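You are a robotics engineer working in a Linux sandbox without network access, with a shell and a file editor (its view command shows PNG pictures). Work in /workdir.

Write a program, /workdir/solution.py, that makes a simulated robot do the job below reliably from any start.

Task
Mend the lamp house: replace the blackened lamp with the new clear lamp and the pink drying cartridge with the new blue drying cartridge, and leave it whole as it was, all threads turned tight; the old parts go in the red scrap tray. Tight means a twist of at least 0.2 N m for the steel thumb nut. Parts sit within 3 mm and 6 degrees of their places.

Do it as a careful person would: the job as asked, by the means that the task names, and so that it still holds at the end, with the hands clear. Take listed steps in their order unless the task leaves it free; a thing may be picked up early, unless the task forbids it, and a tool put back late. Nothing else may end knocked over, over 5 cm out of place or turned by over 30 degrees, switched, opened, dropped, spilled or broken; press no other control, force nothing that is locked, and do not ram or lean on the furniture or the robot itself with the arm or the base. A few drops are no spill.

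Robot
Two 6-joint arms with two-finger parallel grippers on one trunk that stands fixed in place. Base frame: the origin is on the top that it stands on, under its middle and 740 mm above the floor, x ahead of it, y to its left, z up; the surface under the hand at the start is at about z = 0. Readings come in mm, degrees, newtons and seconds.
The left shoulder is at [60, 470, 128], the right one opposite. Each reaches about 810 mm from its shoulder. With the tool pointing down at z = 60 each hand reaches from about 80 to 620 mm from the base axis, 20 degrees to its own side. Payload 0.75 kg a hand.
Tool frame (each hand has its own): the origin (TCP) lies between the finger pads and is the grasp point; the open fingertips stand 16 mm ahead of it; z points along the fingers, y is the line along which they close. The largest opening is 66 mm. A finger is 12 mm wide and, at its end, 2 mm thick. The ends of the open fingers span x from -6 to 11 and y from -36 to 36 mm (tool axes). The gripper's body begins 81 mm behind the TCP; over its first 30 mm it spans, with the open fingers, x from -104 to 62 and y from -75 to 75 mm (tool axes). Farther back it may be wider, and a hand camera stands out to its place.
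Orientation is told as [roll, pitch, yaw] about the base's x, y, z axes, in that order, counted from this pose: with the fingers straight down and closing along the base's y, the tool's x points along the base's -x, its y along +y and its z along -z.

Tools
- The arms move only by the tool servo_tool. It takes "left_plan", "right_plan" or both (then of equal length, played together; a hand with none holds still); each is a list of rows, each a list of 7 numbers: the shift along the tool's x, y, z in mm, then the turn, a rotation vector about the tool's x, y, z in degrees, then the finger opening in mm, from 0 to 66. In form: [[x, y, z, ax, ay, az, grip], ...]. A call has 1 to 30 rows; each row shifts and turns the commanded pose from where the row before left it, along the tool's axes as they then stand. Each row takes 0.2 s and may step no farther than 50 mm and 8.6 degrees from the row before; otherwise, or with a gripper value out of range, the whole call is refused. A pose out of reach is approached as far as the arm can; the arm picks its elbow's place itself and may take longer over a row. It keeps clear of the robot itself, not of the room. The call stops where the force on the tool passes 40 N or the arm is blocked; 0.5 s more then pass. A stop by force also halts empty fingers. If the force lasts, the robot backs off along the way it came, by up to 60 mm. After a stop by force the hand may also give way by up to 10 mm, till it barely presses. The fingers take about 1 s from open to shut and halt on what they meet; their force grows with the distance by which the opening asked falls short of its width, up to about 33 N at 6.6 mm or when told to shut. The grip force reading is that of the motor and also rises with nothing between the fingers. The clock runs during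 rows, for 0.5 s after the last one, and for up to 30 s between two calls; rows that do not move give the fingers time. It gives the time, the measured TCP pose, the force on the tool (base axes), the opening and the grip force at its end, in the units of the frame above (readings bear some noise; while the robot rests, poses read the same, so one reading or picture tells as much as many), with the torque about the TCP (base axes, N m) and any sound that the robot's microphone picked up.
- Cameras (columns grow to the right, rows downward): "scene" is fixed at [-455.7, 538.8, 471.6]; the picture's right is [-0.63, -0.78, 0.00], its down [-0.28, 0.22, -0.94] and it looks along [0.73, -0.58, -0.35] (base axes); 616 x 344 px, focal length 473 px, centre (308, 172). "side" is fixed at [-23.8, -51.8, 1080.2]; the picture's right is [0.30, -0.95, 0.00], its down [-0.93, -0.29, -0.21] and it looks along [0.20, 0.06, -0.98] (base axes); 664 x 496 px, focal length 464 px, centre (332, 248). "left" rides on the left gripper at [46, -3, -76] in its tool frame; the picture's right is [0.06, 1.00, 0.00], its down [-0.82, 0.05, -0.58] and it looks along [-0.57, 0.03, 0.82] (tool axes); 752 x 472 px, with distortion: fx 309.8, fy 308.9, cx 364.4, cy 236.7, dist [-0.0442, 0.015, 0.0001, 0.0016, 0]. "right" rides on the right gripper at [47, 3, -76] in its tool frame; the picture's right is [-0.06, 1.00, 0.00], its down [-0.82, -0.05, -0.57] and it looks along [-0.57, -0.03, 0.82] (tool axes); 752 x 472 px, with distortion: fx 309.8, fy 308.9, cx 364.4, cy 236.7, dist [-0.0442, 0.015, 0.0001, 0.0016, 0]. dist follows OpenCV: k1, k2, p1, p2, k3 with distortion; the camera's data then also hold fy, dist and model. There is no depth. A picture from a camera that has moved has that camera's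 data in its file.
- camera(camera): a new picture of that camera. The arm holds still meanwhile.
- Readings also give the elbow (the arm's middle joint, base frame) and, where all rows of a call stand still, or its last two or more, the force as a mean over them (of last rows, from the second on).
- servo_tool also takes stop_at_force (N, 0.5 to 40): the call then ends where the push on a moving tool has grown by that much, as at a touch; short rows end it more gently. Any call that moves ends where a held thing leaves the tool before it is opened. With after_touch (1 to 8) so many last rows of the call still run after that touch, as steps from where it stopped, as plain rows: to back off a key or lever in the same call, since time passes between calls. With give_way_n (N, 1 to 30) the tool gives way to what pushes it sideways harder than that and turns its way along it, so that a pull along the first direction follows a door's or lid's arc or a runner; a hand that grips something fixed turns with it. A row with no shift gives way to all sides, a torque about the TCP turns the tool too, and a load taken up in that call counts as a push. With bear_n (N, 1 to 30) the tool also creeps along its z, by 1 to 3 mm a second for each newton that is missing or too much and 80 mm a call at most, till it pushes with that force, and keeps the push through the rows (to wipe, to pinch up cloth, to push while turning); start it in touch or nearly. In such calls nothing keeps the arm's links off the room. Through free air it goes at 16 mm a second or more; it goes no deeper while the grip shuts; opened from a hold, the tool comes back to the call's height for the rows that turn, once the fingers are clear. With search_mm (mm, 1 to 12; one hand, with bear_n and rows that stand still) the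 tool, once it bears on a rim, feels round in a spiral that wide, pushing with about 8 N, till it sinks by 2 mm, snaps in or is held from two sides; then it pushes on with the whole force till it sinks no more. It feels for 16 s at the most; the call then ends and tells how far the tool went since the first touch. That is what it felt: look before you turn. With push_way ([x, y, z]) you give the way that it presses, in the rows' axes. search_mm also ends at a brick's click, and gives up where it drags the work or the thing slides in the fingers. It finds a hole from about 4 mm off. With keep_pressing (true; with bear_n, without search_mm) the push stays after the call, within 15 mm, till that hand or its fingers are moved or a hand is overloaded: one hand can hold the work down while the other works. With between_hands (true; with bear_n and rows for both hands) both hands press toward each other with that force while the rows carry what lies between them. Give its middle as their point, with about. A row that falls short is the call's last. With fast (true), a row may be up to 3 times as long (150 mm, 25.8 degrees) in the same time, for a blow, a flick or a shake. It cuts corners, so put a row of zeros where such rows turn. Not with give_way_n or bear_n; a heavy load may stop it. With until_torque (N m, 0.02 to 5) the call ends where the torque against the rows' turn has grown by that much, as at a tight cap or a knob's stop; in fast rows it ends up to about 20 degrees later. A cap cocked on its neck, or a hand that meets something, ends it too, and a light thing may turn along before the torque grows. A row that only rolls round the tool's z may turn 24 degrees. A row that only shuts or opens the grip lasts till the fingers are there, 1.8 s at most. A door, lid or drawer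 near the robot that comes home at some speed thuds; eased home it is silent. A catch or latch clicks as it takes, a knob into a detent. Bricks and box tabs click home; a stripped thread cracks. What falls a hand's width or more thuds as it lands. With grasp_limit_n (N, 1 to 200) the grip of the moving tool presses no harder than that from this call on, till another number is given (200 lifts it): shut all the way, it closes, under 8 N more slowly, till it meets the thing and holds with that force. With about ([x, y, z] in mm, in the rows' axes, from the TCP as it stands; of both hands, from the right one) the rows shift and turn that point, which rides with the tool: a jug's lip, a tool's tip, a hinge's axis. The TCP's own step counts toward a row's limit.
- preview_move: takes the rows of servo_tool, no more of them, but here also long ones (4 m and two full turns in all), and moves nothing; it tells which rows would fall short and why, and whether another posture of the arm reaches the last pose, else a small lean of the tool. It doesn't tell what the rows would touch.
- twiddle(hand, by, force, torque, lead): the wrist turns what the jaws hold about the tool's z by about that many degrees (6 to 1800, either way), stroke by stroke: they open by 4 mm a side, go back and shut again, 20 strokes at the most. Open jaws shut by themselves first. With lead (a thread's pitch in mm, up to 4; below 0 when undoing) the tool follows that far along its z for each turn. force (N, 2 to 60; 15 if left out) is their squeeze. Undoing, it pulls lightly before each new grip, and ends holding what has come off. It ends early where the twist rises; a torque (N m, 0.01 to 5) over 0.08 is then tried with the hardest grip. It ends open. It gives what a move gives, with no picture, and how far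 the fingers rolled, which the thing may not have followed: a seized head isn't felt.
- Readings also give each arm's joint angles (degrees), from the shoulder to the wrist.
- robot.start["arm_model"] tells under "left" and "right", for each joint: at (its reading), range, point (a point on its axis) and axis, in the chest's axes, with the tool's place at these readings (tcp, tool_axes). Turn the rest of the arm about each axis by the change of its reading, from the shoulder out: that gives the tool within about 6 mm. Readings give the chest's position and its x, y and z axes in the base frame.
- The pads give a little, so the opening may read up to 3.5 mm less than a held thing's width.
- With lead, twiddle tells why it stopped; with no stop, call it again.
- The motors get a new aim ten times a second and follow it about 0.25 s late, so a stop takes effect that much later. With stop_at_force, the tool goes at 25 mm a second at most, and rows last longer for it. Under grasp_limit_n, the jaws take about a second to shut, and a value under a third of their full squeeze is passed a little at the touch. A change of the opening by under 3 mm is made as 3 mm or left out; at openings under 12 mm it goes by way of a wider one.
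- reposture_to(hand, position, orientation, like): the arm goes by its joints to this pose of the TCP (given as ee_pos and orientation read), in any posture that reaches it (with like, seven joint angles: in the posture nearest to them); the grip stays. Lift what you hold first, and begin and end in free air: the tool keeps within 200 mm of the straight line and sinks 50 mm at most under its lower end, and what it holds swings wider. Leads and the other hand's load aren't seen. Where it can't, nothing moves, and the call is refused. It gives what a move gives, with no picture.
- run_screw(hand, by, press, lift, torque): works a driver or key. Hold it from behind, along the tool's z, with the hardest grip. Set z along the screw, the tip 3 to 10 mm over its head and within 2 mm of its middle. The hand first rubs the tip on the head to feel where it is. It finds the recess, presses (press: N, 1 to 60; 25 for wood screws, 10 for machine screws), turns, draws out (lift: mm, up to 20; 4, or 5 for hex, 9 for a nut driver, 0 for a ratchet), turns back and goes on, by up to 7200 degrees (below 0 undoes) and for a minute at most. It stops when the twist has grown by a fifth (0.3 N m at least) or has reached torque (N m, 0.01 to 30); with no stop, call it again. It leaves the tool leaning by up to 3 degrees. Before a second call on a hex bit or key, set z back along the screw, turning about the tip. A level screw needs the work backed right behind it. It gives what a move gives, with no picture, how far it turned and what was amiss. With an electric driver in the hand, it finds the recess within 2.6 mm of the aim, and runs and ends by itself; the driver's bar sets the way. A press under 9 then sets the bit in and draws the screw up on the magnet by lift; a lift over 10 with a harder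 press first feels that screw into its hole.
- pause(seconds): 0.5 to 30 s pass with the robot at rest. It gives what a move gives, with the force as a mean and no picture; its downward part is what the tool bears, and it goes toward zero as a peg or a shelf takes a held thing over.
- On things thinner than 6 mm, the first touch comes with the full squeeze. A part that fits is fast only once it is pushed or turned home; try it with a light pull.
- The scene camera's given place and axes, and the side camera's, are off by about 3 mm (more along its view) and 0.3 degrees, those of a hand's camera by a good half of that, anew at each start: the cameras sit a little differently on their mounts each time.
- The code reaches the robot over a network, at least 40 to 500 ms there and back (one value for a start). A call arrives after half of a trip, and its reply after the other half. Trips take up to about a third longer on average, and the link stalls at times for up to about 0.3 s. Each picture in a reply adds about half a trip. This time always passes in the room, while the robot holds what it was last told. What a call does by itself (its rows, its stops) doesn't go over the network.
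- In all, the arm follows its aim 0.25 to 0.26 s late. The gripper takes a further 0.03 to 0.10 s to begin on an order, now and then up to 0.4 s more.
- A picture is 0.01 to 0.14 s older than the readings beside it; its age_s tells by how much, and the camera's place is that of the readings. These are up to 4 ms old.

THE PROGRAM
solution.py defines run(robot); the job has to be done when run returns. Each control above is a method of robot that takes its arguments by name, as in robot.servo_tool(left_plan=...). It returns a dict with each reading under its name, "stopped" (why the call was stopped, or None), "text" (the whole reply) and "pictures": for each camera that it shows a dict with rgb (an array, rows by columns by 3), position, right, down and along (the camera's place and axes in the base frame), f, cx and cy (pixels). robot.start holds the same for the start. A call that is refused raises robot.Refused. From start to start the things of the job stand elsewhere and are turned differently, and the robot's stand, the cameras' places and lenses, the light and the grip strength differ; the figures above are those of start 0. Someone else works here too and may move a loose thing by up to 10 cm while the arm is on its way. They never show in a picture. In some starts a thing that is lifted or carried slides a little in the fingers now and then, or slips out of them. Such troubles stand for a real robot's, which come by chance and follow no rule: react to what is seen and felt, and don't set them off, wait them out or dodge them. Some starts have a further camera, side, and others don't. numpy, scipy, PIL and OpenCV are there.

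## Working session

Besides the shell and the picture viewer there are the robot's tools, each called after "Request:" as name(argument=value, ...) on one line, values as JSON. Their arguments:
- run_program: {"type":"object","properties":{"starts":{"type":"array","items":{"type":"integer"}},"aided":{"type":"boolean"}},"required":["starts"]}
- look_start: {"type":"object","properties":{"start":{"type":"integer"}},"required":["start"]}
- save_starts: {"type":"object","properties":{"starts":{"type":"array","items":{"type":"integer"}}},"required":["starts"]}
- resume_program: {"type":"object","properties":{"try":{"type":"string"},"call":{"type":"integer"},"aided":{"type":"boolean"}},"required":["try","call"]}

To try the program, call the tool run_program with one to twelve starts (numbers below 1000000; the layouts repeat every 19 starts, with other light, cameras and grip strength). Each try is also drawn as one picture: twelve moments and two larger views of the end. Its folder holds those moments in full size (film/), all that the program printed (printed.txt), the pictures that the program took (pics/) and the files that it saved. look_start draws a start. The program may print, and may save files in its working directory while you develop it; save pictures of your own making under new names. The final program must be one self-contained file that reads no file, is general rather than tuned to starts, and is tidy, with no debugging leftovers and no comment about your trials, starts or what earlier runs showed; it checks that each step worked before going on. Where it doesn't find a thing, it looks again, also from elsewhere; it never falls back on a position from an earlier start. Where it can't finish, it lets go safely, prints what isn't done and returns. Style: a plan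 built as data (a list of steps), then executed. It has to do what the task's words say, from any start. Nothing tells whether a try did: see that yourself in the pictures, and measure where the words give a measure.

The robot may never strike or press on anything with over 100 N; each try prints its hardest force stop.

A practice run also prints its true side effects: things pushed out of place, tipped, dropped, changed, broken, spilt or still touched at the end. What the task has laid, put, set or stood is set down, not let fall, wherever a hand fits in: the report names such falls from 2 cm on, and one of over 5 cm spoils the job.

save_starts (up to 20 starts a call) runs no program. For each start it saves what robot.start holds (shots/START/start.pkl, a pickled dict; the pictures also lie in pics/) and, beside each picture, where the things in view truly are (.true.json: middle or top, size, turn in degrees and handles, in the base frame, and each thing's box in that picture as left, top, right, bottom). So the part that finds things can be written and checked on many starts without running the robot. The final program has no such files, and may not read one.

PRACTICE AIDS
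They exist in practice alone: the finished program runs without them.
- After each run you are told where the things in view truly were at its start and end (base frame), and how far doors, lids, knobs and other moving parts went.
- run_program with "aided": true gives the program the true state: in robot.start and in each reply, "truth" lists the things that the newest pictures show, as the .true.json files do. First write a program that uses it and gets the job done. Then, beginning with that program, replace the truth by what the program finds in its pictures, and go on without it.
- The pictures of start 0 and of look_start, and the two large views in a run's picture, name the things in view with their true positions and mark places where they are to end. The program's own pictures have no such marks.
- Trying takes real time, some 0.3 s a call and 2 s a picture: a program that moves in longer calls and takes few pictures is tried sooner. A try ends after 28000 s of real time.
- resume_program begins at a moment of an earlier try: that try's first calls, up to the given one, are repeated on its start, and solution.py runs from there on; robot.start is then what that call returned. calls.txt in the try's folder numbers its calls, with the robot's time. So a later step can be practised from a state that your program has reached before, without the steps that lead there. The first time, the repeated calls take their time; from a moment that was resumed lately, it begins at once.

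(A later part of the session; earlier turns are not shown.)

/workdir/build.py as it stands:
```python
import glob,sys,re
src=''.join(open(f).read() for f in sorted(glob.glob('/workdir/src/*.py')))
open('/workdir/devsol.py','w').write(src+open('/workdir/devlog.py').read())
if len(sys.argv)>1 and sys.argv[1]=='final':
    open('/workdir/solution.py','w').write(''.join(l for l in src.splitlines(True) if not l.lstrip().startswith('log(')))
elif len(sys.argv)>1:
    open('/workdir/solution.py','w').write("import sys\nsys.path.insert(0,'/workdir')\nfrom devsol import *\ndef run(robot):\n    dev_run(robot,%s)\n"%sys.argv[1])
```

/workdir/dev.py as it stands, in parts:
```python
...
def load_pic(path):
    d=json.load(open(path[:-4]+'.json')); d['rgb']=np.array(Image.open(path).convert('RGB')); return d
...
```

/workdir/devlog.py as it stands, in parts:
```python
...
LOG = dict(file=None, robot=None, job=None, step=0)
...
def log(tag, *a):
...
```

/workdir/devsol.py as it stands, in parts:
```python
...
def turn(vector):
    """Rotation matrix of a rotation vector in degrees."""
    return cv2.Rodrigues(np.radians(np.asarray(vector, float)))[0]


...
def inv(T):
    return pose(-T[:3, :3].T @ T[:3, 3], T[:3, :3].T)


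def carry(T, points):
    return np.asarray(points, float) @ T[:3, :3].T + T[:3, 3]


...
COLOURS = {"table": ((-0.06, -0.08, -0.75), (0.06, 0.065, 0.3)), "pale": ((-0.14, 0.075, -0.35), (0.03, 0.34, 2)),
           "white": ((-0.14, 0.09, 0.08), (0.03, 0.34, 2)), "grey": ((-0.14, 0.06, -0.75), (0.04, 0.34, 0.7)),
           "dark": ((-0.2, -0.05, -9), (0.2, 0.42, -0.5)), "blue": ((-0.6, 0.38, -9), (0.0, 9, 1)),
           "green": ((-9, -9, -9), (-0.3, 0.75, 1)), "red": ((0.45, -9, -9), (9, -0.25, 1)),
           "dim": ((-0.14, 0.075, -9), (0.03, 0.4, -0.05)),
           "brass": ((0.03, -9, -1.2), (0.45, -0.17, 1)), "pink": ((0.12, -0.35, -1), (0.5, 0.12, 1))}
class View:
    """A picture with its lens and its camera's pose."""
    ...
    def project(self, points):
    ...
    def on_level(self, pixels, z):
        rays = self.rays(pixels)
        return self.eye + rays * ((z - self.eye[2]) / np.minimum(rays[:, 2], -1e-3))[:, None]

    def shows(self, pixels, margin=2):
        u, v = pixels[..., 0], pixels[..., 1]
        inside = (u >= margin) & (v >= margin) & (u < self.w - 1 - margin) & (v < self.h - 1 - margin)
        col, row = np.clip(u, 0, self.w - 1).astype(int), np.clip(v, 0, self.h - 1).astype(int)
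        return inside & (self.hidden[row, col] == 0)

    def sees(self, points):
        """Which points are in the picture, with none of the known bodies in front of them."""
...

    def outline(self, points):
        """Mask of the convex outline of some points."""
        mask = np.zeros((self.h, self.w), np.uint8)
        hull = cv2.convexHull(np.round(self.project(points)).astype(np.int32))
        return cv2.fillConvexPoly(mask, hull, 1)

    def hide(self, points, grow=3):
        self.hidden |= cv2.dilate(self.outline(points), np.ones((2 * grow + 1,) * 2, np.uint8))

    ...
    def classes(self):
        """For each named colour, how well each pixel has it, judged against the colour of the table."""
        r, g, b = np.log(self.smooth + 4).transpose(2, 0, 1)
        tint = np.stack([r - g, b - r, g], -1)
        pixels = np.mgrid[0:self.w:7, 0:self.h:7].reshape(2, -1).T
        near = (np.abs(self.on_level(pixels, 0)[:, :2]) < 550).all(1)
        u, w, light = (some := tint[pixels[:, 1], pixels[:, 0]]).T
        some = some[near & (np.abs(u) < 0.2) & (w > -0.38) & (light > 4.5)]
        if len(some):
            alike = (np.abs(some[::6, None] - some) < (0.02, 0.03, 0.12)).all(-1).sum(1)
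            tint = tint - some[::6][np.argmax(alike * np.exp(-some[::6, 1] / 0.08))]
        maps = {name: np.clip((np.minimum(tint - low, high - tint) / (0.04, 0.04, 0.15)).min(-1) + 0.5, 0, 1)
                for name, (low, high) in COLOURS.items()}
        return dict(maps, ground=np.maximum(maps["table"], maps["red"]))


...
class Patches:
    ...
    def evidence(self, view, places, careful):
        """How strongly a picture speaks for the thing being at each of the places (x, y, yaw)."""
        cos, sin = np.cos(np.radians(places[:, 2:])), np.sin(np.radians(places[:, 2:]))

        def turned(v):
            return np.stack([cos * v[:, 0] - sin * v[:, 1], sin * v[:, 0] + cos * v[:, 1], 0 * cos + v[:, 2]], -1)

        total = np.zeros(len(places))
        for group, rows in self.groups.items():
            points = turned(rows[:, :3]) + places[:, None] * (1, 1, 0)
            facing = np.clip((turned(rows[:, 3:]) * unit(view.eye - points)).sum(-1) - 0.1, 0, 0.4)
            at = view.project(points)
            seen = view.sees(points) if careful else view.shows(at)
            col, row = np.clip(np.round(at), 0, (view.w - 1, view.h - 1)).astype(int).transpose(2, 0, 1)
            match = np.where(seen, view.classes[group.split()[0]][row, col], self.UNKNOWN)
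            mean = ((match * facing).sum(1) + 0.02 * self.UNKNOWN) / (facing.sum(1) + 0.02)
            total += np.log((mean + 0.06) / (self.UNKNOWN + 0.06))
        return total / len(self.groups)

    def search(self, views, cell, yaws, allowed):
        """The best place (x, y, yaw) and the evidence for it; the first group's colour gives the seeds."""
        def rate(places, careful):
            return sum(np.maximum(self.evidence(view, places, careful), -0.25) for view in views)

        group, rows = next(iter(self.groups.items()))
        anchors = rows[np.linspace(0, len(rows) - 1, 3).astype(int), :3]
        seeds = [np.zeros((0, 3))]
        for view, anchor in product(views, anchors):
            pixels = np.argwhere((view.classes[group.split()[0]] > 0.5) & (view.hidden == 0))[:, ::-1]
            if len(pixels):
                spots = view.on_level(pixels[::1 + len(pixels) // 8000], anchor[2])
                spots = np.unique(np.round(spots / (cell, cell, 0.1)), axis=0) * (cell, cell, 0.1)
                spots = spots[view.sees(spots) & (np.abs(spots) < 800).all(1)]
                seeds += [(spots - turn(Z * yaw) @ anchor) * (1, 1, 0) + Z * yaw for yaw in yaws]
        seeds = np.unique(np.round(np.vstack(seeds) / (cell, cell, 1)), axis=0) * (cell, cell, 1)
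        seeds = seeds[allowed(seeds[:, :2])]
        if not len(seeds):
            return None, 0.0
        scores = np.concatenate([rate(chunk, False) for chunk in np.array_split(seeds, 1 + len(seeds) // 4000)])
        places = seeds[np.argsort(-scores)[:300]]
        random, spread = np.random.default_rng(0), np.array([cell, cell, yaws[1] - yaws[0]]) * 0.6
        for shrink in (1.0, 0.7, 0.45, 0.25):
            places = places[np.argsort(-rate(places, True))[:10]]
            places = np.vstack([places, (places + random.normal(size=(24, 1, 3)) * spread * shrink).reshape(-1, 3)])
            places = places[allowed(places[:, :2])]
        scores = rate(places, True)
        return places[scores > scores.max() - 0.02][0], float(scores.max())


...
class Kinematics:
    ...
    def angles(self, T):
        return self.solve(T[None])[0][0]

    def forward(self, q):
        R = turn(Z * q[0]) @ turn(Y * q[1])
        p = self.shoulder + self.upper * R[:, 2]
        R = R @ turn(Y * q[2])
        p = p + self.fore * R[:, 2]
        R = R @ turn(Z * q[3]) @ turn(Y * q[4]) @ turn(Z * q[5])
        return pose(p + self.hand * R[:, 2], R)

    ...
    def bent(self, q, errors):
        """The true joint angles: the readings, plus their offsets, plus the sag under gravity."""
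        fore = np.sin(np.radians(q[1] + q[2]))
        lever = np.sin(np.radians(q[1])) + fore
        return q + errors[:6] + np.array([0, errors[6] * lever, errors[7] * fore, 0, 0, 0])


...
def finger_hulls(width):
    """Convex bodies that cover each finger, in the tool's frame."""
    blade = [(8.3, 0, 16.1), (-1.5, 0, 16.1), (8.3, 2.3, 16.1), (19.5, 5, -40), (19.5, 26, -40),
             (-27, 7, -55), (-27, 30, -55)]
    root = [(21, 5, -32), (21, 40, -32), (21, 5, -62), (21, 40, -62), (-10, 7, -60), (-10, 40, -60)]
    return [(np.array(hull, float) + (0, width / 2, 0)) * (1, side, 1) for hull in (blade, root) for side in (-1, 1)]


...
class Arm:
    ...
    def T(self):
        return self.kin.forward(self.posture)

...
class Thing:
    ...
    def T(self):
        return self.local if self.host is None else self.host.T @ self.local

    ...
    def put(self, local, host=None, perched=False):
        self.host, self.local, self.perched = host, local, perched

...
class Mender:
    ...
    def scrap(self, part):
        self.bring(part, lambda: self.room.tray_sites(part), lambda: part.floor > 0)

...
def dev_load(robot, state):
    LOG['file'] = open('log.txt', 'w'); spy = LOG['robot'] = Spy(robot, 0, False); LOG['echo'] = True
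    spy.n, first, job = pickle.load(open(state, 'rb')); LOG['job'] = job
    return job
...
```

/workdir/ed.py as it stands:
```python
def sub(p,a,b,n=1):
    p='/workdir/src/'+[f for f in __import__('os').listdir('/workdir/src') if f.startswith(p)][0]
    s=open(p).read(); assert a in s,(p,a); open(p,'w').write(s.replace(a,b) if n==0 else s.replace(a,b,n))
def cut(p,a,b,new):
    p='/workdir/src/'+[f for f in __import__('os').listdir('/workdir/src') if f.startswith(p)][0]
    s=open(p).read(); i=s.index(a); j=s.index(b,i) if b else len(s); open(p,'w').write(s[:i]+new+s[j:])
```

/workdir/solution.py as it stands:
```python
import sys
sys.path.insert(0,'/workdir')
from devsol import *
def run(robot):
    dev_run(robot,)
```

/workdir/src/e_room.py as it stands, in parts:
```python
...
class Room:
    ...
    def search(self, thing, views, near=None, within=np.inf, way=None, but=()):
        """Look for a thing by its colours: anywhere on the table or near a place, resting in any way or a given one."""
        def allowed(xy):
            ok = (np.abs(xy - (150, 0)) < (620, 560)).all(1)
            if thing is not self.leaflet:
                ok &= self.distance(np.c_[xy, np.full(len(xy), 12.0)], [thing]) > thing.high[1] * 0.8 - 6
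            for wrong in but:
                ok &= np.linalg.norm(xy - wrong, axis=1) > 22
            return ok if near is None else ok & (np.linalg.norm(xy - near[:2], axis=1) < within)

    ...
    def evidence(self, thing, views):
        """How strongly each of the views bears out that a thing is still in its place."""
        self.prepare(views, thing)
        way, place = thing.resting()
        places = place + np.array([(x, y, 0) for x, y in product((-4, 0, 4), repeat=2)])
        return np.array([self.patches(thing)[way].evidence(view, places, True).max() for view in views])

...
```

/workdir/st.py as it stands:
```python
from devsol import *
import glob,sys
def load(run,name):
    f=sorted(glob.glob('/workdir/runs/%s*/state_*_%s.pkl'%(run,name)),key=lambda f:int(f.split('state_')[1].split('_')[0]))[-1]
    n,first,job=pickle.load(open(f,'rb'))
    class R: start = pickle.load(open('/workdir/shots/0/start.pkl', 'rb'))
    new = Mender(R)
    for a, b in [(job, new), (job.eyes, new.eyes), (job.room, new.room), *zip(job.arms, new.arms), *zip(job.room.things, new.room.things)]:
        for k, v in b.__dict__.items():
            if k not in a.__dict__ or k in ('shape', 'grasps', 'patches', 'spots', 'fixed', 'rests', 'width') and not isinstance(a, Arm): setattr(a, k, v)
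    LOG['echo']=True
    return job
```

```bash
cd /workdir && sed -n 184,222p runs/050_start45/log.txt | cut -c1-220; sed -n 240,260p runs/050_start45/calls.txt | cut -c1-200; tail -20 runs/050_start45/printed.txt
```

```text
[241|281] STEP 9 put the blackened lamp in the tray cpu 131 wall 1422
[243|283] plan blackened lamp left g46 c0.7->[ 42. 279.  18.]T 5.68
[247|287] refit lamp house fit 0.82/364 [-13.7  -3.3  -0.3] [-0.3  0.5 -1. ] @[  28.4 -182.9   -0.3]
[247|287] refit thumb nut fit 0.89/141 [-0.2 -2.7 -0.2] [-0.2  0.1  0. ] @[ 121.8 -243.6   -0.2] T:err[ 0.8 -0.6 -0.7] tilt 0.2/0
[247|287] refit thumb nut fit 0.57/118 [ 0.5 -3.9 -2.5] [ 0.3  0.  -0. ] @[ 122.2 -244.8   19.5] T:err[ 1.2 -1.8  2. ] tilt 179.7/0
[247|287] refit thumb nut fit 0.94/150 [-3.7 -1.   0.1] [-0.1  0.3 -0. ] @[  90.7 -303.5    0.1] T:err[-0.3 -1.5 -0.4] tilt 0.3/0
[247|287] refit thumb nut fit 0.69/143 [ 5.2 -1.1 -3.1] [ 0.1  0.3 -0. ] @[  90.8 -304.9   20.1] T:err[-0.2 -3.   2.6] tilt 179.7/0
[247|287] approach 17.19 4.34
[248|287] !  stopped in row 6 (left hand): the force on the tool passed its limit at 40 N (the readings are from after the 
[248|287] HITCH the left arm was stopped: stopped in row 6 (left hand): the force on the tool passed its limit at 40 N (the readings are from after the stop); the commanded pose is now the measured one
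[251|291] plan blackened lamp left g46 c0.0->[ 70. 307.  18.]T 6.30
[253|293] refit lamp house fit 0.45/141 [-1.6 -5.8  2.2] [0.9 0.1 0.1] @[  33.2 -186.6    2.2]
[253|293] refit thumb nut fit 0.83/145 [-0.1 -2.8  0.9] [-0.4 -0.  -0. ] @[ 123.1 -246.1    0.9] T:err[ 2.1 -3.1  0.4] tilt 0.4/0
[253|293] refit thumb nut fit 0.54/105 [ 0.5 -4.3 -4.2] [ 0.4 -0.1 -0. ] @[ 123.6 -247.5   21.2] T:err[ 2.6 -4.6  3.7] tilt 179.6/0
[253|293] refit thumb nut fit 0.87/158 [-4.  -1.3  0.7] [-0.1  0.2 -0. ] @[  92.  -307.5    0.7] T:err[ 1.  -5.4  0.2] tilt 0.2/0
[253|293] refit thumb nut fit 0.59/113 [ 7.1 -1.6 -3.4] [ 0.1  0.2 -0. ] @[  92.3 -310.6   20.4] T:err[ 1.3 -8.6  2.9] tilt 179.7/0
[253|293] approach 20.77 3.62
[255|295] refit lamp house fit 0.34/112 [-8.3  0.5  1.9] [0.3 0.6 0.5] @[  29.5 -194.     1.9]
[255|295] refit lamp house fit 0.34/113 [-8.6  0.5  1.9] [0.3 0.7 0.5] @[  29.4 -194.3    1.9]
[255|295] search lamp house 0 [   7.4 -243.6   13.7] 0.45
[255|295] refit lamp house fit 0.23/95 [-6.6 14.9 -1.6] [0.  1.2 4.6] @[  -2.4 -230.7   -1.6]
[255|295] search lamp house 0 [  -3.6 -268.6   69. ] 0.35
[255|295] HITCH the lamp house is not where it was
[257|297] search lamp house 0 [  34.7 -257.9  165.1] 0.98
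[261|301] refit lamp house fit 0.73/436 [-52.2   2.9  -0.7] [-0.1  0.4  0.2] @[  10.1 -233.5   -0.7]
[263|303] plan blackened lamp right g55 c1.0->[ 70. 235.  18.]T 5.86
[265|305] refit lamp house fit 0.82/364 [-0.8 -0.4  0.4] [-0.1  0.4  0.1] @[  10.2 -234.4    0.4]
[265|305] refit hood fit 0.94/126 [-0.1 -0.7  0.5] [-0.1 -0.1  0.2] @[-121.1 -301.     0.5] T:err[-2.1  2.1  0.5] tilt 0.1/0
[265|305] refit thumb nut fit 0.00/0 [0. 0. 0.] [0. 0. 0.] @[ 123.1 -246.1    0. ] T:err[ 2.1 -3.1 -0.5] tilt 0.0/0
[265|305] refit thumb nut fit 0.00/0 [0. 0. 0.] [0. 0. 0.] @[ 123.1 -246.1   17. ] T:err[ 2.1 -3.1 -0.5] tilt 180.0/0
[265|305] refit thumb nut fit 0.87/139 [ 5.8  1.3 -0.8] [-0.   0.2 -0. ] @[  90.7 -301.7   -0.8] T:err[-0.3  0.4 -1.3] tilt 0.2/0
[265|305] refit thumb nut fit 0.61/127 [-4.7  0.8 -2.2] [ 0.1  0.2 -0. ] @[  91.2 -302.7   19.2] T:err[ 0.2 -0.8  1.7] tilt 179.7/0
[265|305] approach 19.27 2.01
[267|307] refit lamp house fit 0.80/365 [ 0.7 -0.1  0.7] [-0.1  0.2 -0.1] @[  10.6 -233.8    0.7]
[269|309] refit lamp house fit 0.68/241 [-0.4  0.2  0.3] [-0.1  0.5  0.1] @[  10.3 -234.1    0.3]
[269|309] miss [-0.1  0.1  0.1]
[270|309] grip blackened lamp 26.40
[271|309] ! heard: pop 
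[271|309] work 5 10.64 p[   5.6 -244.6   71.2] w26.4 F[ 1.3  0.3 -5. ] M[0.17, -0.06, -0.02] 
240 687.3 s servo_tool
241 688.1 s camera
242 690.6 s camera
243 691.6 s camera
244 699.5 s servo_tool
245 706.9 s servo_tool
246 709.0 s servo_tool
247 709.7 s camera
248 713.4 s servo_tool
249 716.1 s servo_tool
250 717.0 s camera
251 718.2 s camera
252 727.8 s servo_tool
253 728.6 s camera
254 732.6 s servo_tool
255 733.5 s camera
256 736.7 s camera
257 737.8 s camera
258 747.4 s servo_tool
259 750.1 s servo_tool
260 757.3 s servo_tool
put the blackened lamp in the tray: the left arm was stopped: stopped in row 6 (left hand): the force on the tool passed its limit at 40 N (the readings are from after the stop); the commanded pose is now the measured one
put the blackened lamp in the tray: the lamp house is not where it was
DONE
calls 649 wall 2634 cpu 189
```

View /workdir/runs/050_start45/film.png

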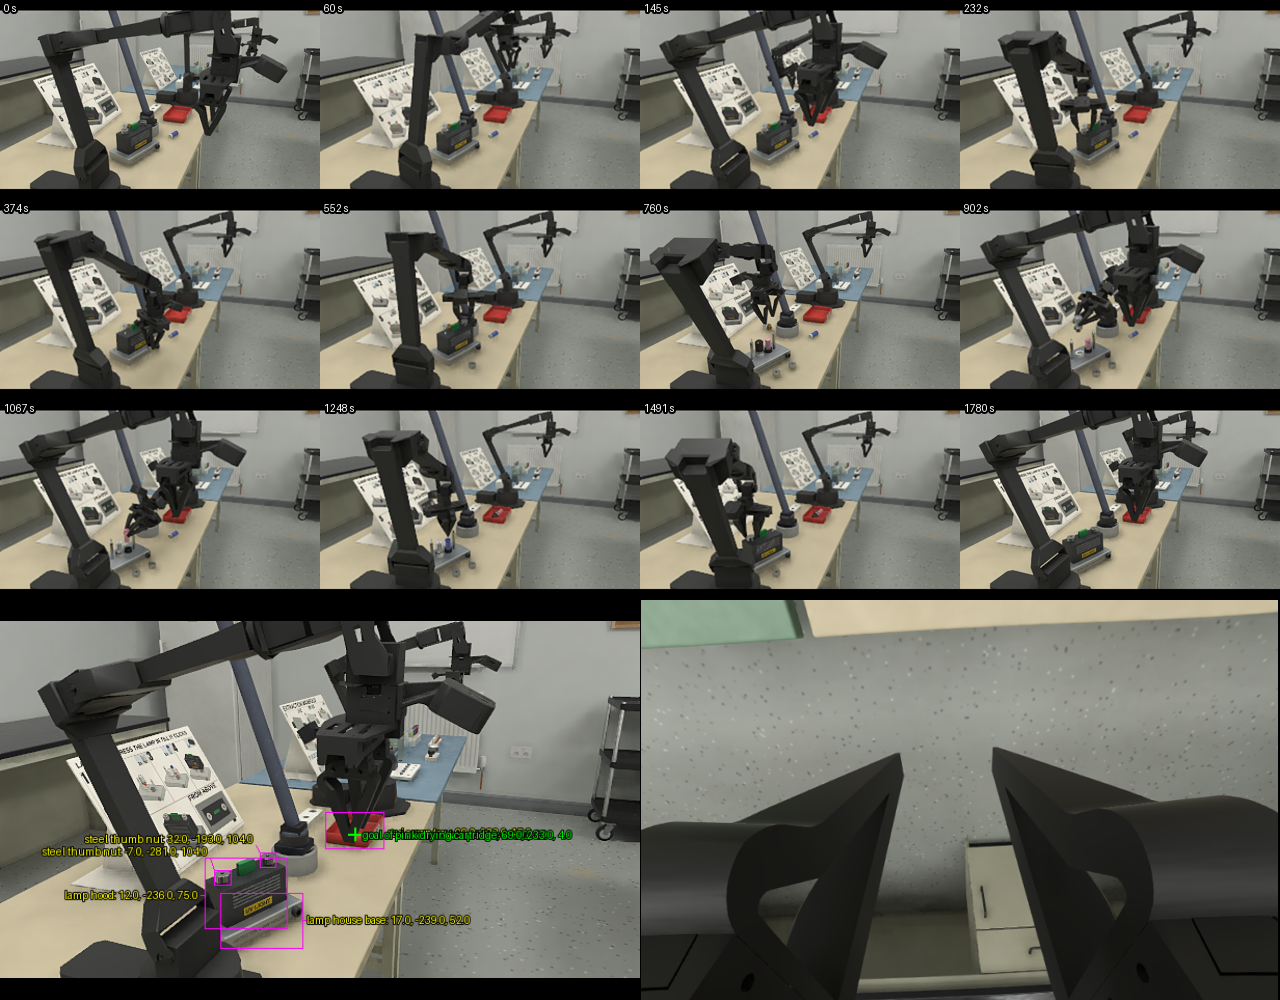

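```bash
cd /workdir && cat mont.py ov.py; ls runs/050_start45/pics | grep png | sed -n '/^28[0-9]\|^29[0-9]\|^30[0-3]/p' | tr '\n' ' '
```

```text
import sys
from PIL import Image, ImageDraw
def mont(files,out,cols=3,w=None,labels=None):
    ims=[Image.open(f).convert('RGB') if isinstance(f,str) else f for f in files]
    if w: ims=[i.resize((w,int(i.height*w/i.width)),Image.LANCZOS) for i in ims]
    W=max(i.width for i in ims);H=max(i.height for i in ims)
    rows=(len(ims)+cols-1)//cols
    M=Image.new('RGB',(W*cols,H*rows))
    d=ImageDraw.Draw(M)
    for k,i in enumerate(ims):
        M.paste(i,((k%cols)*W,(k//cols)*H))
        l=labels[k] if labels else (files[k][-28:] if isinstance(files[k],str) else str(k))
        d.text(((k%cols)*W+3,(k//cols)*H+3),l,fill=(255,255,0))
    M.save(out)
if __name__=='__main__':
    mont(sys.argv[4:],sys.argv[1],int(sys.argv[2]),int(sys.argv[3]) or None)
"""ov.py run pic[:k] ... -> v/a.png overlays (yellow guess, red fit); also importable: case(run,pic)"""
from devsol import *
import dev, glob, sys
from mont import mont
def records(run):
    out=[]
    with open(run+'/fits.pkl','rb') as f:
        try:
            while True: out.append(pickle.load(f))
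        except EOFError: return out
class R: start = pickle.load(open('/workdir/shots/0/start.pkl', 'rb'))
def restore(run,rec):
    job=Mender(R); arms={a.side:a for a in job.arms}
    st=sorted(glob.glob(run+'/state_*.pkl'))
    if st:
        old=pickle.load(open(st[0],'rb'))[2]
        for a,b in zip(job.arms,old.arms): a.kin=b.kin
    for side,(read,err,mount,w) in rec['arms'].items():
        a=arms[side]; a.read,a.errors,a.mount,a.width=read,err,mount,w
    for t,(local,host,floor) in zip(job.room.things,rec['things']):
        t.put(local, job.room.house if host=='house' else arms.get(host)); t.floor=floor
    f=[g for g in glob.glob('%s/pics/%s_*.png'%(run,rec['pic']))][0]; arm=arms[f.split('_')[-1][:-4]]
    view=View(dev.load_pic(f)); view.T=arm.T@arm.mount
    for hull in finger_hulls(arm.width): view.hide(carry(arm.T,hull),3)
    thing=min([t for t in job.room.things if t.name==rec['name'] and t.known],key=lambda t:gap(t.T,rec['guess'])[0])
    return job,arm,view,thing
if __name__=='__main__':
    run=glob.glob('runs/%s*'%sys.argv[1])[0]; recs=records(run); ims=[]; labels=[]
    for p in sys.argv[2:]:
        p,_,k=p.partition(':'); rec=[r for r in recs if int(r['pic'])==int(p)][int(k or -1)]
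        job,arm,view,thing=restore(run,rec)
        if rec['tag']=='refit': job.room.prepare([view],thing)
        sh=job.room.whole(thing)
        ims.append(dev.draw(view,[(sh,rec['fit']),(sh,rec['guess'])][:int(os.environ.get('N',1))],scale=float(os.environ.get('S',1)))); labels.append(p+' '+rec['name'])
    mont(ims,'v/a.png',min(len(ims),2),labels=labels)
281_right.png 282_scene.png 283_side.png 287_left.png 290_scene.png 291_side.png 293_left.png 295_left.png 296_scene.png 297_side.png 301_right.png 302_scene.png 303_side.png 
```

```bash
cd /workdir && P=runs/050_start45/pics; python3 mont.py v/a.png 3 520 $P/283_side.png $P/291_side.png $P/297_side.png $P/287_left.png $P/293_left.png $P/295_left.png
```

```text
(no output)
```

View /workdir/v/a.png

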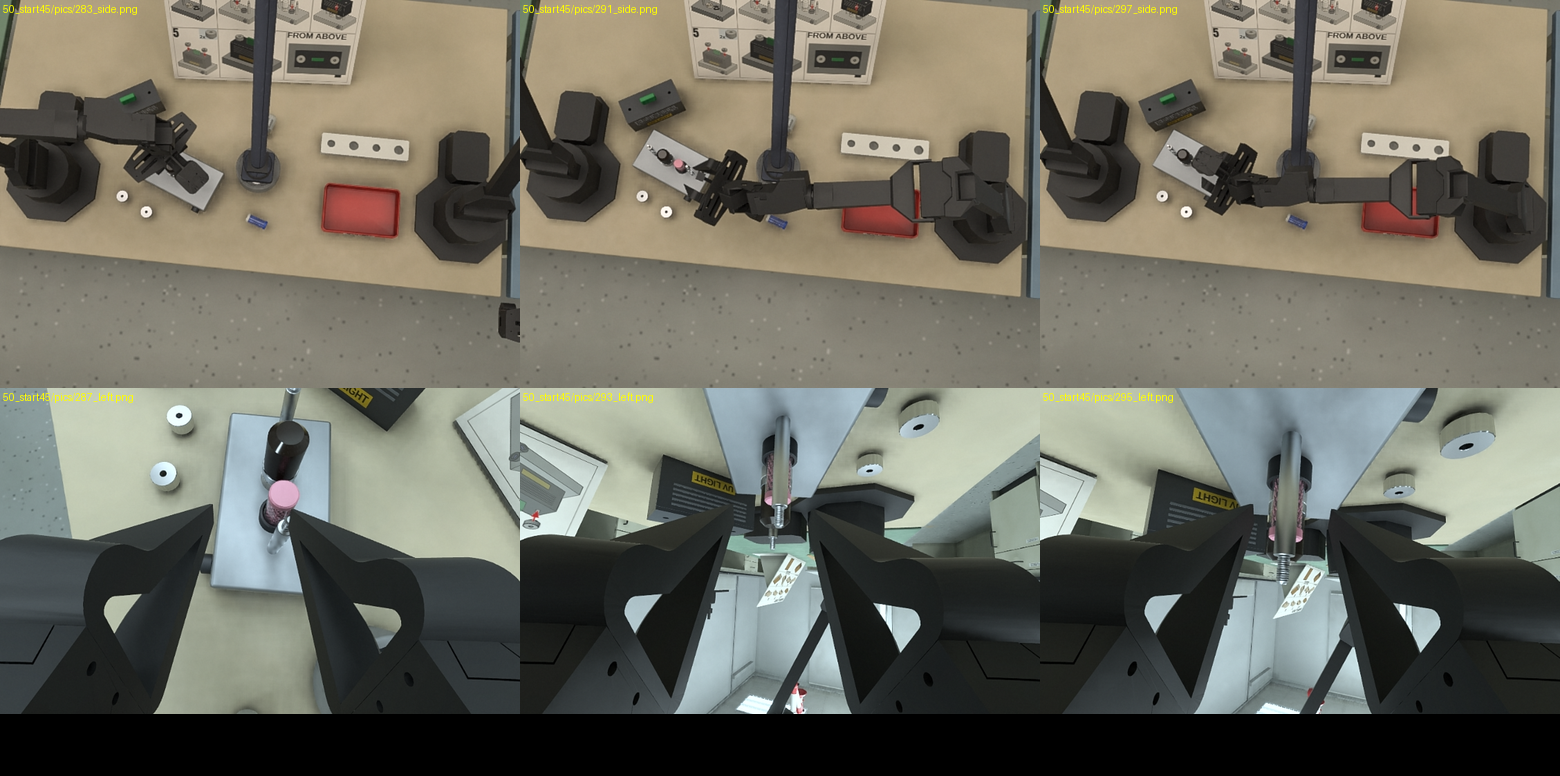

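```bash
cd /workdir && cat dev.py | head -50; cat > t14.py <<'E'
"""offline survey on the overview pictures of a run: t14.py RUNDIR [blind]"""
from st import *
import dev, time, resource
def views_of(run, job, blind=False):
    arms={a.side:a for a in job.arms}; out=[]
    n=int(re.search(r'\[\d+\|(\d+)\] STEP 2',open(run+'/log.txt').read()).group(1))
    for f in sorted(glob.glob(run+'/pics/*.png')):
        k,cam=os.path.basename(f)[:-4].split('_')
        if not 7<int(k)<=n or (blind and cam=='side'): continue
        v=View(dev.load_pic(f))
        if cam in arms:
            a=arms[cam]; q=a.kin.angles(v.T@inv(a.told_mount)); T=a.kin.forward(a.kin.bent(q,a.errors)); v.T=T@a.mount
            for hull in finger_hulls(66): v.hide(carry(T,hull),3)
        out.append(v)
    return out
if __name__=='__main__':
    run=glob.glob('runs/%s*'%sys.argv[1])[0]; job=load(run[5:],'step2'); room=job.room
    views=views_of(run,job,len(sys.argv)>2); LOG['echo']=False
    was={t:(t.T if t.known else None) for t in room.things[:6]}
    for t in (room.leaflet,room.holder,room.new_cartridge,room.new_lamp): t.put(None)
    out=[]
    for t in (room.leaflet,room.holder,room.new_cartridge,room.new_lamp):
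        t0=time.process_time(); ok=room.search(t,views)
        d=None if not ok or was[t] is None else np.linalg.norm(t.middle-carry(was[t],(t.low+t.high)/2))
        out.append('%s %s %.0fs'%(t.name[:5],'%.0f'%d if d is not None else ('new' if ok else '??'),time.process_time()-t0))
    print(run,len(views),' | '.join(out),'MB',resource.getrusage(0).ru_maxrss//1024)
E
python3 build.py; python3 t14.py 050_start58
```

```text
import json,pickle,glob,sys,os
import numpy as np, cv2
from PIL import Image
def load_pic(path):
    d=json.load(open(path[:-4]+'.json')); d['rgb']=np.array(Image.open(path).convert('RGB')); return d
def source(parts=None):
    fs=sorted(glob.glob('/workdir/src/*.py'))
    if parts: fs=[f for f in fs if os.path.basename(f)[0] in parts]
    return fs
def load(g,parts=None):
    for f in source(parts): exec(compile(open(f).read(),f,'exec'),g)
def draw(view,items,scale=2,crop=None,g=None):
    """items: list of (shape,T)"""
    im=cv2.resize(view.rgb,None,fx=scale,fy=scale,interpolation=cv2.INTER_CUBIC)
    if view.hidden.any():
        cs,_=cv2.findContours(cv2.resize(view.hidden,None,fx=scale,fy=scale,interpolation=cv2.INTER_NEAREST),cv2.RETR_LIST,cv2.CHAIN_APPROX_SIMPLE)
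        cv2.drawContours(im,cs,-1,(0,160,255),1)
    for k,(shape,T) in enumerate(items):
        _,at,n,t=shape.edges(view,T)
        for a in at:
            q=(a+0.5)*scale-0.5
            cv2.circle(im,(int(round(q[0])),int(round(q[1]))),1,[(255,0,0),(255,255,0),(0,255,255),(255,0,255)][k%4],-1)
    im=Image.fromarray(im)
    return im.crop([int(c*scale) for c in crop]) if crop else im
from mont import mont
def bundle(g,make,p,obs,sig,reaches=(6,4,3,2,2),psig=None,verbose=True):
    """obs: list of dict(view,T,guess,group,arg). make(p,arg)->shape. Poses shared per group."""
    from scipy.spatial import cKDTree
    p=np.array(p,float); p0=p.copy(); n=len(p); psig=np.ones(n)*3 if psig is None else np.array(psig,float)
    groups=sorted({o['group'] for o in obs},key=str); gi={k:i for i,k in enumerate(groups)}
    Ts={o['group']:o['T'] for o in obs}; G={o['group']:o.get('guess',o['T']) for o in obs}
    for reach in reaches:
        N=np.zeros((n+6*len(groups),)*2); b=np.zeros(len(N)); allm=[]
        for o in obs:
            v=o['view'];T=Ts[o['group']]
            _,at,nr,tones=make(p,o.get('arg')).edges(v,T)
            off,st=g['nearest_edges'](v,at,nr,tones,reach); goal=at+nr*off[:,None]
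            def res(pp,TT):
                _,a2,n2,t2=make(pp,o.get('arg')).edges(v,TT)
                _,i=cKDTree(np.c_[a2,n2*20,t2*50]).query(np.c_[at,nr*20,tones*50])
                return ((a2[i]-at)*n2[i]).sum(1)
            m=-off; J=[res(p+.02*e*min(1,psig@e),T)/(.02*min(1,psig@e)) for e in np.eye(n)]+[res(p,g['nudged'](T,.01*e))/.01 for e in np.eye(6)]
            J=np.array(J).T; w=np.clip((st-4)/16,0,1)/(1+(m/(.4*reach))**2)**2*(np.abs(J*np.r_[np.minimum(psig,1),np.ones(6)]).max(1)<40)
            idx=np.r_[np.arange(n),n+6*gi[o['group']]+np.arange(6)]
            N[np.ix_(idx,idx)]+=J.T@(J*w[:,None]); b[idx]+=J.T@(w*m); allm.append(np.abs(m)<1)
        N[:n,:n]+=np.diag(1/psig**2); b[:n]+=(p-p0)/psig**2
        for k in groups:
            D=g['inv'](G[k])@Ts[k]; d=np.r_[D[:3,3],g['turn_of'](D[:3,:3])]; i=n+6*gi[k]+np.arange(6)
            N[i,i]+=1/np.square(sig); b[i]+=d/np.square(sig)
        x=-np.linalg.solve(N,b); p+=x[:n]
runs/050_start58 10 leafl 8 15s | holde 2 4s | blue  1 19s | clear 1 15s MB 518
```

```bash
cd /workdir && python3 - <<'E'
from ed import *
sub('b','''(0.04, 0.04, 0.15)).min(-1) + 0.5, 0, 1)
                for name, (low, high) in COLOURS.items()}''','''(0.04, 0.04, 0.15)).min(-1) + 0.5, 0, 1)
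                .astype(np.float16) for name, (low, high) in COLOURS.items()}''')
sub('b','''    def outline(self, points):''','''    def has(self, colour, points, careful, unknown):
        """How well the picture shows a colour at some points; unknown where it does not show them."""
        at = self.project(points)
        col, row = np.moveaxis(np.clip(np.round(at), 0, (self.w - 1, self.h - 1)).astype(int), -1, 0)
        return np.where(self.sees(points) if careful else self.shows(at), self.classes[colour][row, col].astype(float), unknown)

    def outline(self, points):''')
cut('b','''            at = view.project(points)
            seen = view.sees(points) if careful''','''            mean = ((match * facing)''','''            match = view.has(group.split()[0], points, careful, self.UNKNOWN)
''')
cut('b','''    def search(self, views, cell, yaws, allowed):''','''        seeds = seeds[allowed(seeds[:, :2])]''','''    def seeds(self, views, cell, yaws):
        """The places (x, y, yaw) that put a spot of the first group where the views mostly show its colour."""
        group, rows = next(iter(self.groups.items()))
        colour, seeds = group.split()[0], []
        for anchor in rows[np.linspace(0, len(rows) - 1, 3).astype(int), :3]:
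            spots = [np.zeros((0, 3))]
            for view in views:
                pixels = np.argwhere((view.classes[colour] > 0.5) & (view.hidden == 0))[:, ::-1]
                if len(pixels):
                    some = view.on_level(pixels[::1 + len(pixels) // 8000], anchor[2])
                    some = np.unique(np.round(some / (cell, cell, 0.1)), axis=0) * (cell, cell, 0.1)
                    spots.append(some[view.sees(some) & (np.abs(some) < 800).all(1)])
            spots = np.unique(np.vstack(spots), axis=0)
            if len(views) > 2:
                votes = sum(view.has(colour, spots, True, 0.25) - 0.25 for view in views)
                spots = spots[np.argsort(-votes)[:2000]]
            seeds += [(spots - turn(Z * yaw) @ anchor) * (1, 1, 0) + Z * yaw for yaw in yaws]
        return np.unique(np.round(np.vstack(seeds) / (cell, cell, 1)), axis=0) * (cell, cell, 1)

    def search(self, views, cell, yaws, allowed):
        """The best place (x, y, yaw) and the evidence for it."""
        def rate(places, careful):
            return sum(np.maximum(self.evidence(view, places, careful), -0.25) for view in views)

        seeds = self.seeds(views, cell, yaws)
''')
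E
python3 build.py; (for s in 58 45 50; do python3 t14.py 050_start$s; python3 t14.py 050_start$s b; done) & (for s in 53 54; do python3 t14.py 050_start$s;  python3 t14.py 050_start$s b; done); wait
```

```text
runs/050_start53 11 leafl 7 13s | holde 4 4s | blue  1 15s | clear 2 14s MB 302
runs/050_start58 10 leafl 8 11s | holde 2 4s | blue  1 15s | clear 1 16s MB 288
runs/050_start53 10 leafl 6 11s | holde 1 3s | blue  1 13s | clear 3 12s MB 290
runs/050_start58 9 leafl 16 10s | holde 2 3s | blue  1 12s | clear 1 14s MB 275
runs/050_start45 10 leafl 2 11s | holde 2 3s | blue  2 13s | clear 3 13s MB 291
runs/050_start54 11 leafl 5 13s | holde 1 4s | blue  1 14s | clear 2 14s MB 319
runs/050_start45 9 leafl 3 10s | holde 2 2s | blue  2 12s | clear 2 12s MB 278
runs/050_start54 10 leafl 1 11s | holde 1 3s | blue  1 12s | clear 1 14s MB 306
runs/050_start50 10 leafl 1 12s | holde 0 4s | blue  1 15s | clear 1 16s MB 286
runs/050_start50 9 leafl 1 11s | holde 1 3s | blue  2 13s | clear 3 13s MB 272
```

```bash
cd /workdir && head -60 runs/050_start65/log.txt | cut -c1-170; echo; head -50 runs/050_start67/log.txt | cut -c1-170
```

```text
[0|] STEP 0 raise the hands cpu 0 wall 0
[6|007] STEP 1 find the things cpu 0 wall 5
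[10|012] search tray 0 None 0.00
[10|012] search lamp house 0 [ 37.7 180.5 132.6] 0.81
[10|012] sight left lamp house fit 0.78/493 [-0.1 -0.1  5.2] [ 1.2 -1.6  0.1] @[ 40.7 177.8   5.2]
[10|012] errors [-0.2 -0.  -0.   1.7 -1.   0.  -0.  -0. ] [ 0.  0. -0. -0. -0.  0. -0. -0.]
[12|014] search tray 0 [367.1 291.2  69.4] -0.07
[12|014] sight left lamp house fit 0.81/404 [ 3.2  2.2 -2.8] [-0.2  0.1 -0.1] @[ 53.  173.2  -2.8]
[12|014] errors [-0.2  0.5 -0.9  1.7 -0.6 -0.9  0.1 -0.1] [-0.  0. -0. -0. -0.  0. -0. -0.]
[15|018] search tray 0 None 0.00
[15|018] sight left lamp house fit 0.96/619 [-3.  -0.9  1.5] [-0.   0.3  0. ] @[ 57.3 165.7   1.5]
[15|018] errors [-0.2  0.9 -1.   1.4 -0.8 -1.1 -0.  -0. ] [ 0. -0. -0. -0. -0.  0.  0.  0.]
[18|022] search tray 0 [  37.4 -225.2   90.4] 0.83
[18|022] sight left tray fit 0.90/212 [-17.4   0.1   1.5] [ 0.5 -1.3 -0. ] @[  34.9 -243.4    1.5]
[18|022] errors [-0.2  0.8 -0.8  1.5 -0.9 -1.2 -0.1 -0. ] [-0. -0. -0. -0. -0. -0.  0. -0.]
[18|022] sight left lamp house fit 0.94/630 [ 2.2  2.4 -0.5] [ 0.5 -0.3  0. ] @[ 52.1 164.8  -0.5]
[18|022] errors [-0.3  0.4 -0.5  1.6 -0.9 -1.1 -0.  -0. ] [-0.  0.  0.  0. -0. -0. -0.  0.]
[21|027] search tray 0 [  38.6 -210.2   -0.9] 0.70
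[21|027] sight right tray fit 0.75/133 [15.   3.  18.3] [ 0.3  2.  -0.1] @[  59.3 -211.9   18.3]
[21|027] errors [-4.2  0.3 -0.4  1.6 -0.9 -1.  -0.  -0. ] [ 14.7   3.6   3.4  23.4  -6.2 -48.2   0.3   0.2]
[21|027] sight right lamp house fit 0.00/0 [0. 0. 0.] [0. 0. 0.] @[ 33.5 168.2   0. ]
[21|027] search lamp house 0 None 0.00
[23|030] sight right tray fit 0.15/18 [ -0.  -18.4 -22.1] [-0.8  3.8 -3.1] @[   4.7 -241.2  -22.1]
[23|030] search tray 0 None 0.00
[23|030] sight right lamp house fit 0.00/0 [0. 0. 0.] [0. 0. 0.] @[ 33.5 168.2   0. ]
[23|030] search lamp house 0 None 0.00
[23|030] HITCH no free way for the right arm
[28|036] sight left tray fit 0.00/0 [0. 0. 0.] [0. 0. 0.] @[ -13.6 -239.8    0. ]
[28|036] search tray 0 None 0.00
[28|036] sight left lamp house fit 0.80/517 [ 1.4  0.7 -0.2] [ 0.3 -0.1  0. ] @[ 32.1 168.9  -0.2]
[28|036] errors [-4.3  0.4 -0.4  1.6 -0.9 -1.1 -0.   0. ] [ 14.7   3.6   3.4  23.4  -6.2 -48.3   0.3   0.2]
[30|038] sight left tray fit 0.00/0 [0. 0. 0.] [0. 0. 0.] @[ -13.3 -240.     0. ]
[30|038] search tray 0 None 0.00
[30|038] sight left lamp house fit 0.81/352 [ 0.4  1.5 -0.8] [ 0.3 -0.2 -0.4] @[ 32.  167.6  -0.8]
[30|038] errors [-4.3  0.5 -0.6  1.6 -0.8 -1.1 -0.   0. ] [ 14.7   3.6   3.5  23.4  -6.2 -48.2   0.3   0.2]
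[33|042] sight left tray fit 0.00/0 [0. 0. 0.] [0. 0. 0.] @[ -13.4 -240.3    0. ]
[33|042] search tray 0 None 0.00
[33|042] sight left lamp house fit 0.97/602 [-0.9 -1.5 -0.2] [-0.1 -0.  -0. ] @[ 35.1 168.1  -0.2]
[33|042] errors [-4.2  0.4 -0.6  1.5 -0.9 -1.   0.   0. ] [ 14.8   3.6   3.5  23.4  -6.2 -48.2   0.3   0.2]
[36|046] sight left tray fit 0.88/82 [ 0.  -0.1 -0. ] [0.5 0.1 0.4] @[ -13.7 -240.5   -0. ]
[36|046] errors [-4.2  0.4 -0.6  1.5 -0.9 -1.   0.   0. ] [ 14.8   3.6   3.5  23.5  -6.2 -48.2   0.3   0.2]
[36|046] sight left lamp house fit 0.93/634 [0.9 0.5 0.1] [ 0.2 -0.2 -0.1] @[ 32.6 168.    0.1]
[36|046] errors [-4.2  0.3 -0.5  1.6 -0.9 -1.   0.   0. ] [ 14.8   3.6   3.4  23.5  -6.2 -48.2   0.3   0.2]
[40|051] sight right tray fit 0.05/5 [-7.   0.  -1.9] [-0.  -0.   0.2] @[ -14.4 -247.3   -1.9]
[40|051] search tray 0 None 0.00
[40|051] sight right lamp house fit 0.14/76 [  4.9  45.7 -11.7] [0.4 0.6 6.3] @[ -5.9 144.3 -11.7]
[40|051] search lamp house 0 None 0.00
[42|054] sight right tray fit 0.16/19 [ -0.  -17.6 -21. ] [-0.8  3.8 -3.2] @[   3.7 -241.6  -21. ]
[42|054] search tray 0 None 0.00
[42|054] sight right lamp house fit 0.00/0 [0. 0. 0.] [0. 0. 0.] @[ 33.5 168.    0. ]
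[42|054] search lamp house 0 None 0.00
[44|057] sight right tray fit 0.19/45 [-34.8   6.1  30.8] [-3.6 -1.3 -6.4] @[ -22.5 -274.5   30.8]
[44|057] search tray 0 None 0.00
[44|057] sight right lamp house fit 0.00/0 [-0.  0.  0.] [ 0. -0. -0.] @[ 33.5 168.    0. ]
[44|057] search lamp house 0 None 0.00
[46|060] sight right tray fit 0.27/63 [28.3 11.2  7. ] [  0.1  -1.  -12. ] @[ -22.9 -211.2    7. ]
[46|060] search tray 0 [ -67.4 -347.5  170.5] 0.04
[46|060] sight right lamp house fit 0.20/106 [22.6  7.6 39.4] [-5.9  1.9 -0.7] @[ 13.9 181.4  39.4]
[46|060] search lamp house 0 None 0.00
[46|060] search leaflet 0 [-46.  469.8 337.7] 1.82

[0|] STEP 0 raise the hands cpu 0 wall 0
[6|007] STEP 1 find the things cpu 0 wall 5
[10|012] search tray 0 None 0.00
[10|012] search lamp house 0 [ 56.9 205.2  83. ] 0.69
[10|012] sight left lamp house fit 0.80/321 [ 0.6 -0.7  4.8] [ 2.  -0.3 -0.7] @[ 61.9 205.7   4.8]
[10|012] errors [-0.1 -0.  -0.1  1.5 -1.2 -0.2 -0.  -0. ] [ 0.  0.  0. -0.  0. -0. -0. -0.]
[12|014] search tray 0 [329.1 372.4  83.3] 0.08
[12|014] sight left lamp house fit 0.87/474 [ 7.7  8.2 -6. ] [-1.6  0.9  0.6] @[ 70.3 207.   -6. ]
[12|014] errors [-0.4  0.1 -0.3  2.1 -0.3 -5.1 -0.  -0. ] [-0.  0.  0.  0. -0. -0. -0. -0.]
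[15|018] search tray 0 [397.9 243.1  46.3] 0.16
[15|018] sight left lamp house fit 0.97/624 [-0.2 -3.6 -0.5] [-0.8 -0.5  0. ] @[ 71.9 187.6  -0.5]
[15|018] errors [-0.4  0.1 -0.5  1.8 -0.5 -5.2  0.2  0. ] [-0. -0. -0.  0. -0. -0. -0. -0.]
[18|022] search tray 0 [  32.6 -243.2   95.8] 0.83
[18|022] sight left tray fit 0.90/212 [1.6 0.  1.1] [ 0.2 -1.1 -0.1] @[  32.1 -243.7    1.1]
[18|022] errors [-0.4 -0.1 -0.3  1.8 -0.6 -5.2  0.2  0. ] [-0.  0.  0. -0.  0.  0. -0. -0.]
[18|022] sight left lamp house fit 0.95/641 [-0.9  3.  -1.2] [-0.1  0.1 -0. ] @[ 65.6 185.1  -1.2]
[18|022] errors [-0.3 -0.3  0.   1.8 -0.6 -5.1  0.1  0. ] [ 0.  0.  0.  0. -0. -0. -0. -0.]
[21|027] search tray 0 [  35.6 -243.3   -1.9] 0.66
[21|027] sight right tray fit 0.69/119 [ 11.3  -4.5 -20.8] [-2.2 -2.7  0.4] @[  51.8 -241.5  -20.8]
[21|027] errors [-6.3 -0.4  0.1  1.8 -0.6 -5.   0.1  0.1] [ 10.8  -1.1  -2.1  27.1  -3.  -40.3  -0.1  -0.1]
[21|027] sight right lamp house fit 0.00/0 [0. 0. 0.] [0. 0. 0.] @[ 37.6 188.4   0. ]
[21|027] search lamp house 0 None 0.00
[23|030] sight right tray fit 0.12/14 [32.6 -3.5  9.1] [ 0.5  0.5 -2.2] @[ -36.4 -204.9    9.1]
[23|030] search tray 0 None 0.00
[23|030] sight right lamp house fit 0.12/13 [ 31.2 -21.2  21.6] [ 2.3  2.5 -1.3] @[ 66.7 212.4  21.6]
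[23|030] search lamp house 0 None 0.00
[23|030] HITCH no free way for the right arm
[28|036] sight left tray fit 0.00/0 [0. 0. 0.] [0. 0. 0.] @[ -43.5 -236.9    0. ]
[28|036] search tray 0 None 0.00
[28|036] sight left lamp house fit 0.82/379 [1.2 0.6 0.2] [ 0.1  0.  -0. ] @[ 37.4 189.7   0.2]
[28|036] errors [-6.4 -0.3 -0.   1.8 -0.6 -5.1  0.1  0.1] [ 10.8  -1.1  -2.1  27.   -3.  -40.4  -0.1  -0.1]
[30|038] sight left tray fit 0.00/0 [0. 0. 0.] [0. 0. 0.] @[ -43.1 -237.2    0. ]
[30|038] search tray 0 None 0.00
[30|038] sight left lamp house fit 0.81/383 [-0.8  0.  -0.5] [-0.5  0.3  0.1] @[ 37.3 187.6  -0.5]
[30|038] errors [-6.5 -0.2 -0.1  1.9 -0.5 -5.1  0.1  0.1] [ 10.8  -1.1  -2.1  27.   -3.  -40.4  -0.1  -0.1]
[33|042] sight left tray fit 0.00/0 [0. 0. 0.] [0. 0. 0.] @[ -42.7 -237.2    0. ]
[33|042] search tray 0 None 0.00
[33|042] sight left lamp house fit 0.93/665 [ 0.1 -2.5 -1.2] [-0.5 -0.1  0.1] @[ 39.9 187.6  -1.2]
[33|042] errors [-6.4 -0.2 -0.2  1.8 -0.6 -5.1  0.1  0.1] [ 10.8  -1.1  -2.1  27.1  -3.  -40.4  -0.1  -0.1]
[36|046] sight left tray fit 0.99/152 [-0.7  0.4 -1.4] [-0.1 -0.4  0.5] @[ -43.9 -237.9   -1.4]
[36|046] errors [-6.4 -0.3 -0.1  1.8 -0.6 -5.1  0.1  0.1] [ 10.8  -1.1  -2.1  27.1  -3.  -40.4  -0.1  -0.1]
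[36|046] sight left lamp house fit 0.92/656 [-0.3  2.1 -0.8] [0.2 0.  0.1] @[ 35.6 188.   -0.8]
[36|046] errors [-6.4 -0.4  0.   1.8 -0.6 -5.   0.1  0.1] [ 10.8  -1.1  -2.1  27.1  -3.  -40.4  -0.1  -0.1]
[39|050] sight right tray fit 0.05/7 [25.3 -0.   9.2] [-0.  -0.1  0.1] @[ -40.9 -212.     9.2]
[39|050] search tray 0 None 0.00
[39|050] sight right lamp house fit 0.11/68 [-14.2  30.4  15.6] [-4.4 -7.2  4. ] @[  4.2 183.3  15.6]
[39|050] search lamp house 0 None 0.00
[41|053] sight right tray fit 0.13/15 [28.8 -4.7  5.8] [ 0.3  0.6 -1.9] @[ -35.8 -209.     5.8]
[41|053] search tray 0 None 0.00
[41|053] sight right lamp house fit 0.00/0 [0. 0. 0.] [0. 0. 0.] @[ 37.3 188.4   0. ]
```

```bash
cd /workdir && cat > solution.py <<'E'
import sys
sys.path.insert(0,'/workdir')
from devsol import *
def run(robot):
    job=dev_load(robot,'/workdir/runs/050_start45/state_241_step9.pkl')
    spy=LOG['robot']
    class W:
        Refused=robot.Refused
        def __getattr__(s,name):
            def call(**k):
                out=getattr(spy,name)(**k)
                if name=='servo_tool':
                    c=robot.camera(camera='side'); side='left' if 'left_plan' in k else 'right'
                    print(spy.n,side,len(k[side+'_plan']),out['time_s'],out[side+'_ee_pos'],out[side+'_force'],(out['stopped'] or '')[:20],[(t['name'][:12],t['centre'],t['yaw']) for t in c['truth'] if 'base' in t['name'] or 'blackened' in t['name']])
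                return out
            return call
    for a in job.arms: a.robot=W()
    try: job.scrap(job.room.old_lamp)
    except Hitch as h: print(h)
    robot.camera(camera='left'); robot.camera(camera='scene')
E
```

```text
(no output)
```

Request:
resume_program(try="runs/050_start45", call=241, aided=true)

```text
start 45: the program ran to its end; ended at 715 s after 13 calls; force stops 1, the hardest at 41 N; side effects: none; picture: runs/051_start45/film.png
truly, at the start (base frame, mm): lamp house base middle [28.0, -171.0, 52.0], turned 73.0 degrees; lamp hood middle [24.0, -170.0, 75.0], turned 73.0 degrees; blue drying cartridge middle [117.0, 8.0, 10.0], turned -109.0 degrees; clear lamp middle [-109.0, 11.0, 14.0], turned -116.0 degrees; steel thumb nut middle [10.0, -216.0, 104.0], turned 73.0 degrees; steel thumb nut middle [37.0, -124.0, 104.0], turned 73.0 degrees; lamp scrap top [70.0, 240.0, 4.0], turned 90.0 degrees
truly, at the end (base frame, mm): lamp house base middle [16.0, -238.0, 52.0], turned 68.0 degrees; lamp hood middle [-119.0, -303.0, 45.0], turned -60.0 degrees; blue drying cartridge middle [117.0, 8.0, 10.0], turned -109.0 degrees; clear lamp middle [-109.0, 11.0, 14.0], turned -116.0 degrees; steel thumb nut middle [121.0, -243.0, 9.0], turned -74.0 degrees; steel thumb nut middle [91.0, -302.0, 9.0], turned 8.0 degrees; blackened lamp middle [5.0, -252.0, 59.0], turned 68.0 degrees; pink drying cartridge middle [19.0, -217.0, 54.0], turned 68.0 degrees; lamp scrap top [70.0, 240.0, 4.0], turned 90.0 degrees; leaflet middle [-316.0, -19.0, 133.0], turned 94.0 degrees; red scrap tray middle [70.0, 240.0, 15.0], turned 90.0 degrees
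244 right 23 697.0 [268.6, -478.1, 299.6] [0.7, 0.9, -3.3]  [('lamp house b', [35.0, -174.0, 52.0], 68.0), ('blackened la', [24.0, -188.0, 59.0], 68.0)]
245 left 30 705.1 [75.9, -121.2, 118.0] [3.3, 18.4, 7.8]  [('lamp house b', [35.0, -174.0, 52.0], 68.0), ('blackened la', [24.0, -188.0, 59.0], 68.0)]
246 left 3 707.5 [75.0, -131.8, 117.1] [5.0, 28.5, 15.2]  [('lamp house b', [33.0, -185.0, 52.0], 67.0), ('blackened la', [22.0, -199.0, 59.0], 67.0)]
248 left 6 712.3 [58.3, -182.9, 116.0] [-0.4, 5.6, -1.0] stopped in row 6 (le [('lamp house b', [16.0, -238.0, 52.0], 68.0), ('blackened la', [5.0, -252.0, 59.0], 68.0)]
the left arm was stopped: stopped in row 6 (left hand): the force on the tool passed its limit at 41 N (the readings are from after the stop); the commanded pose is now the measured one
```

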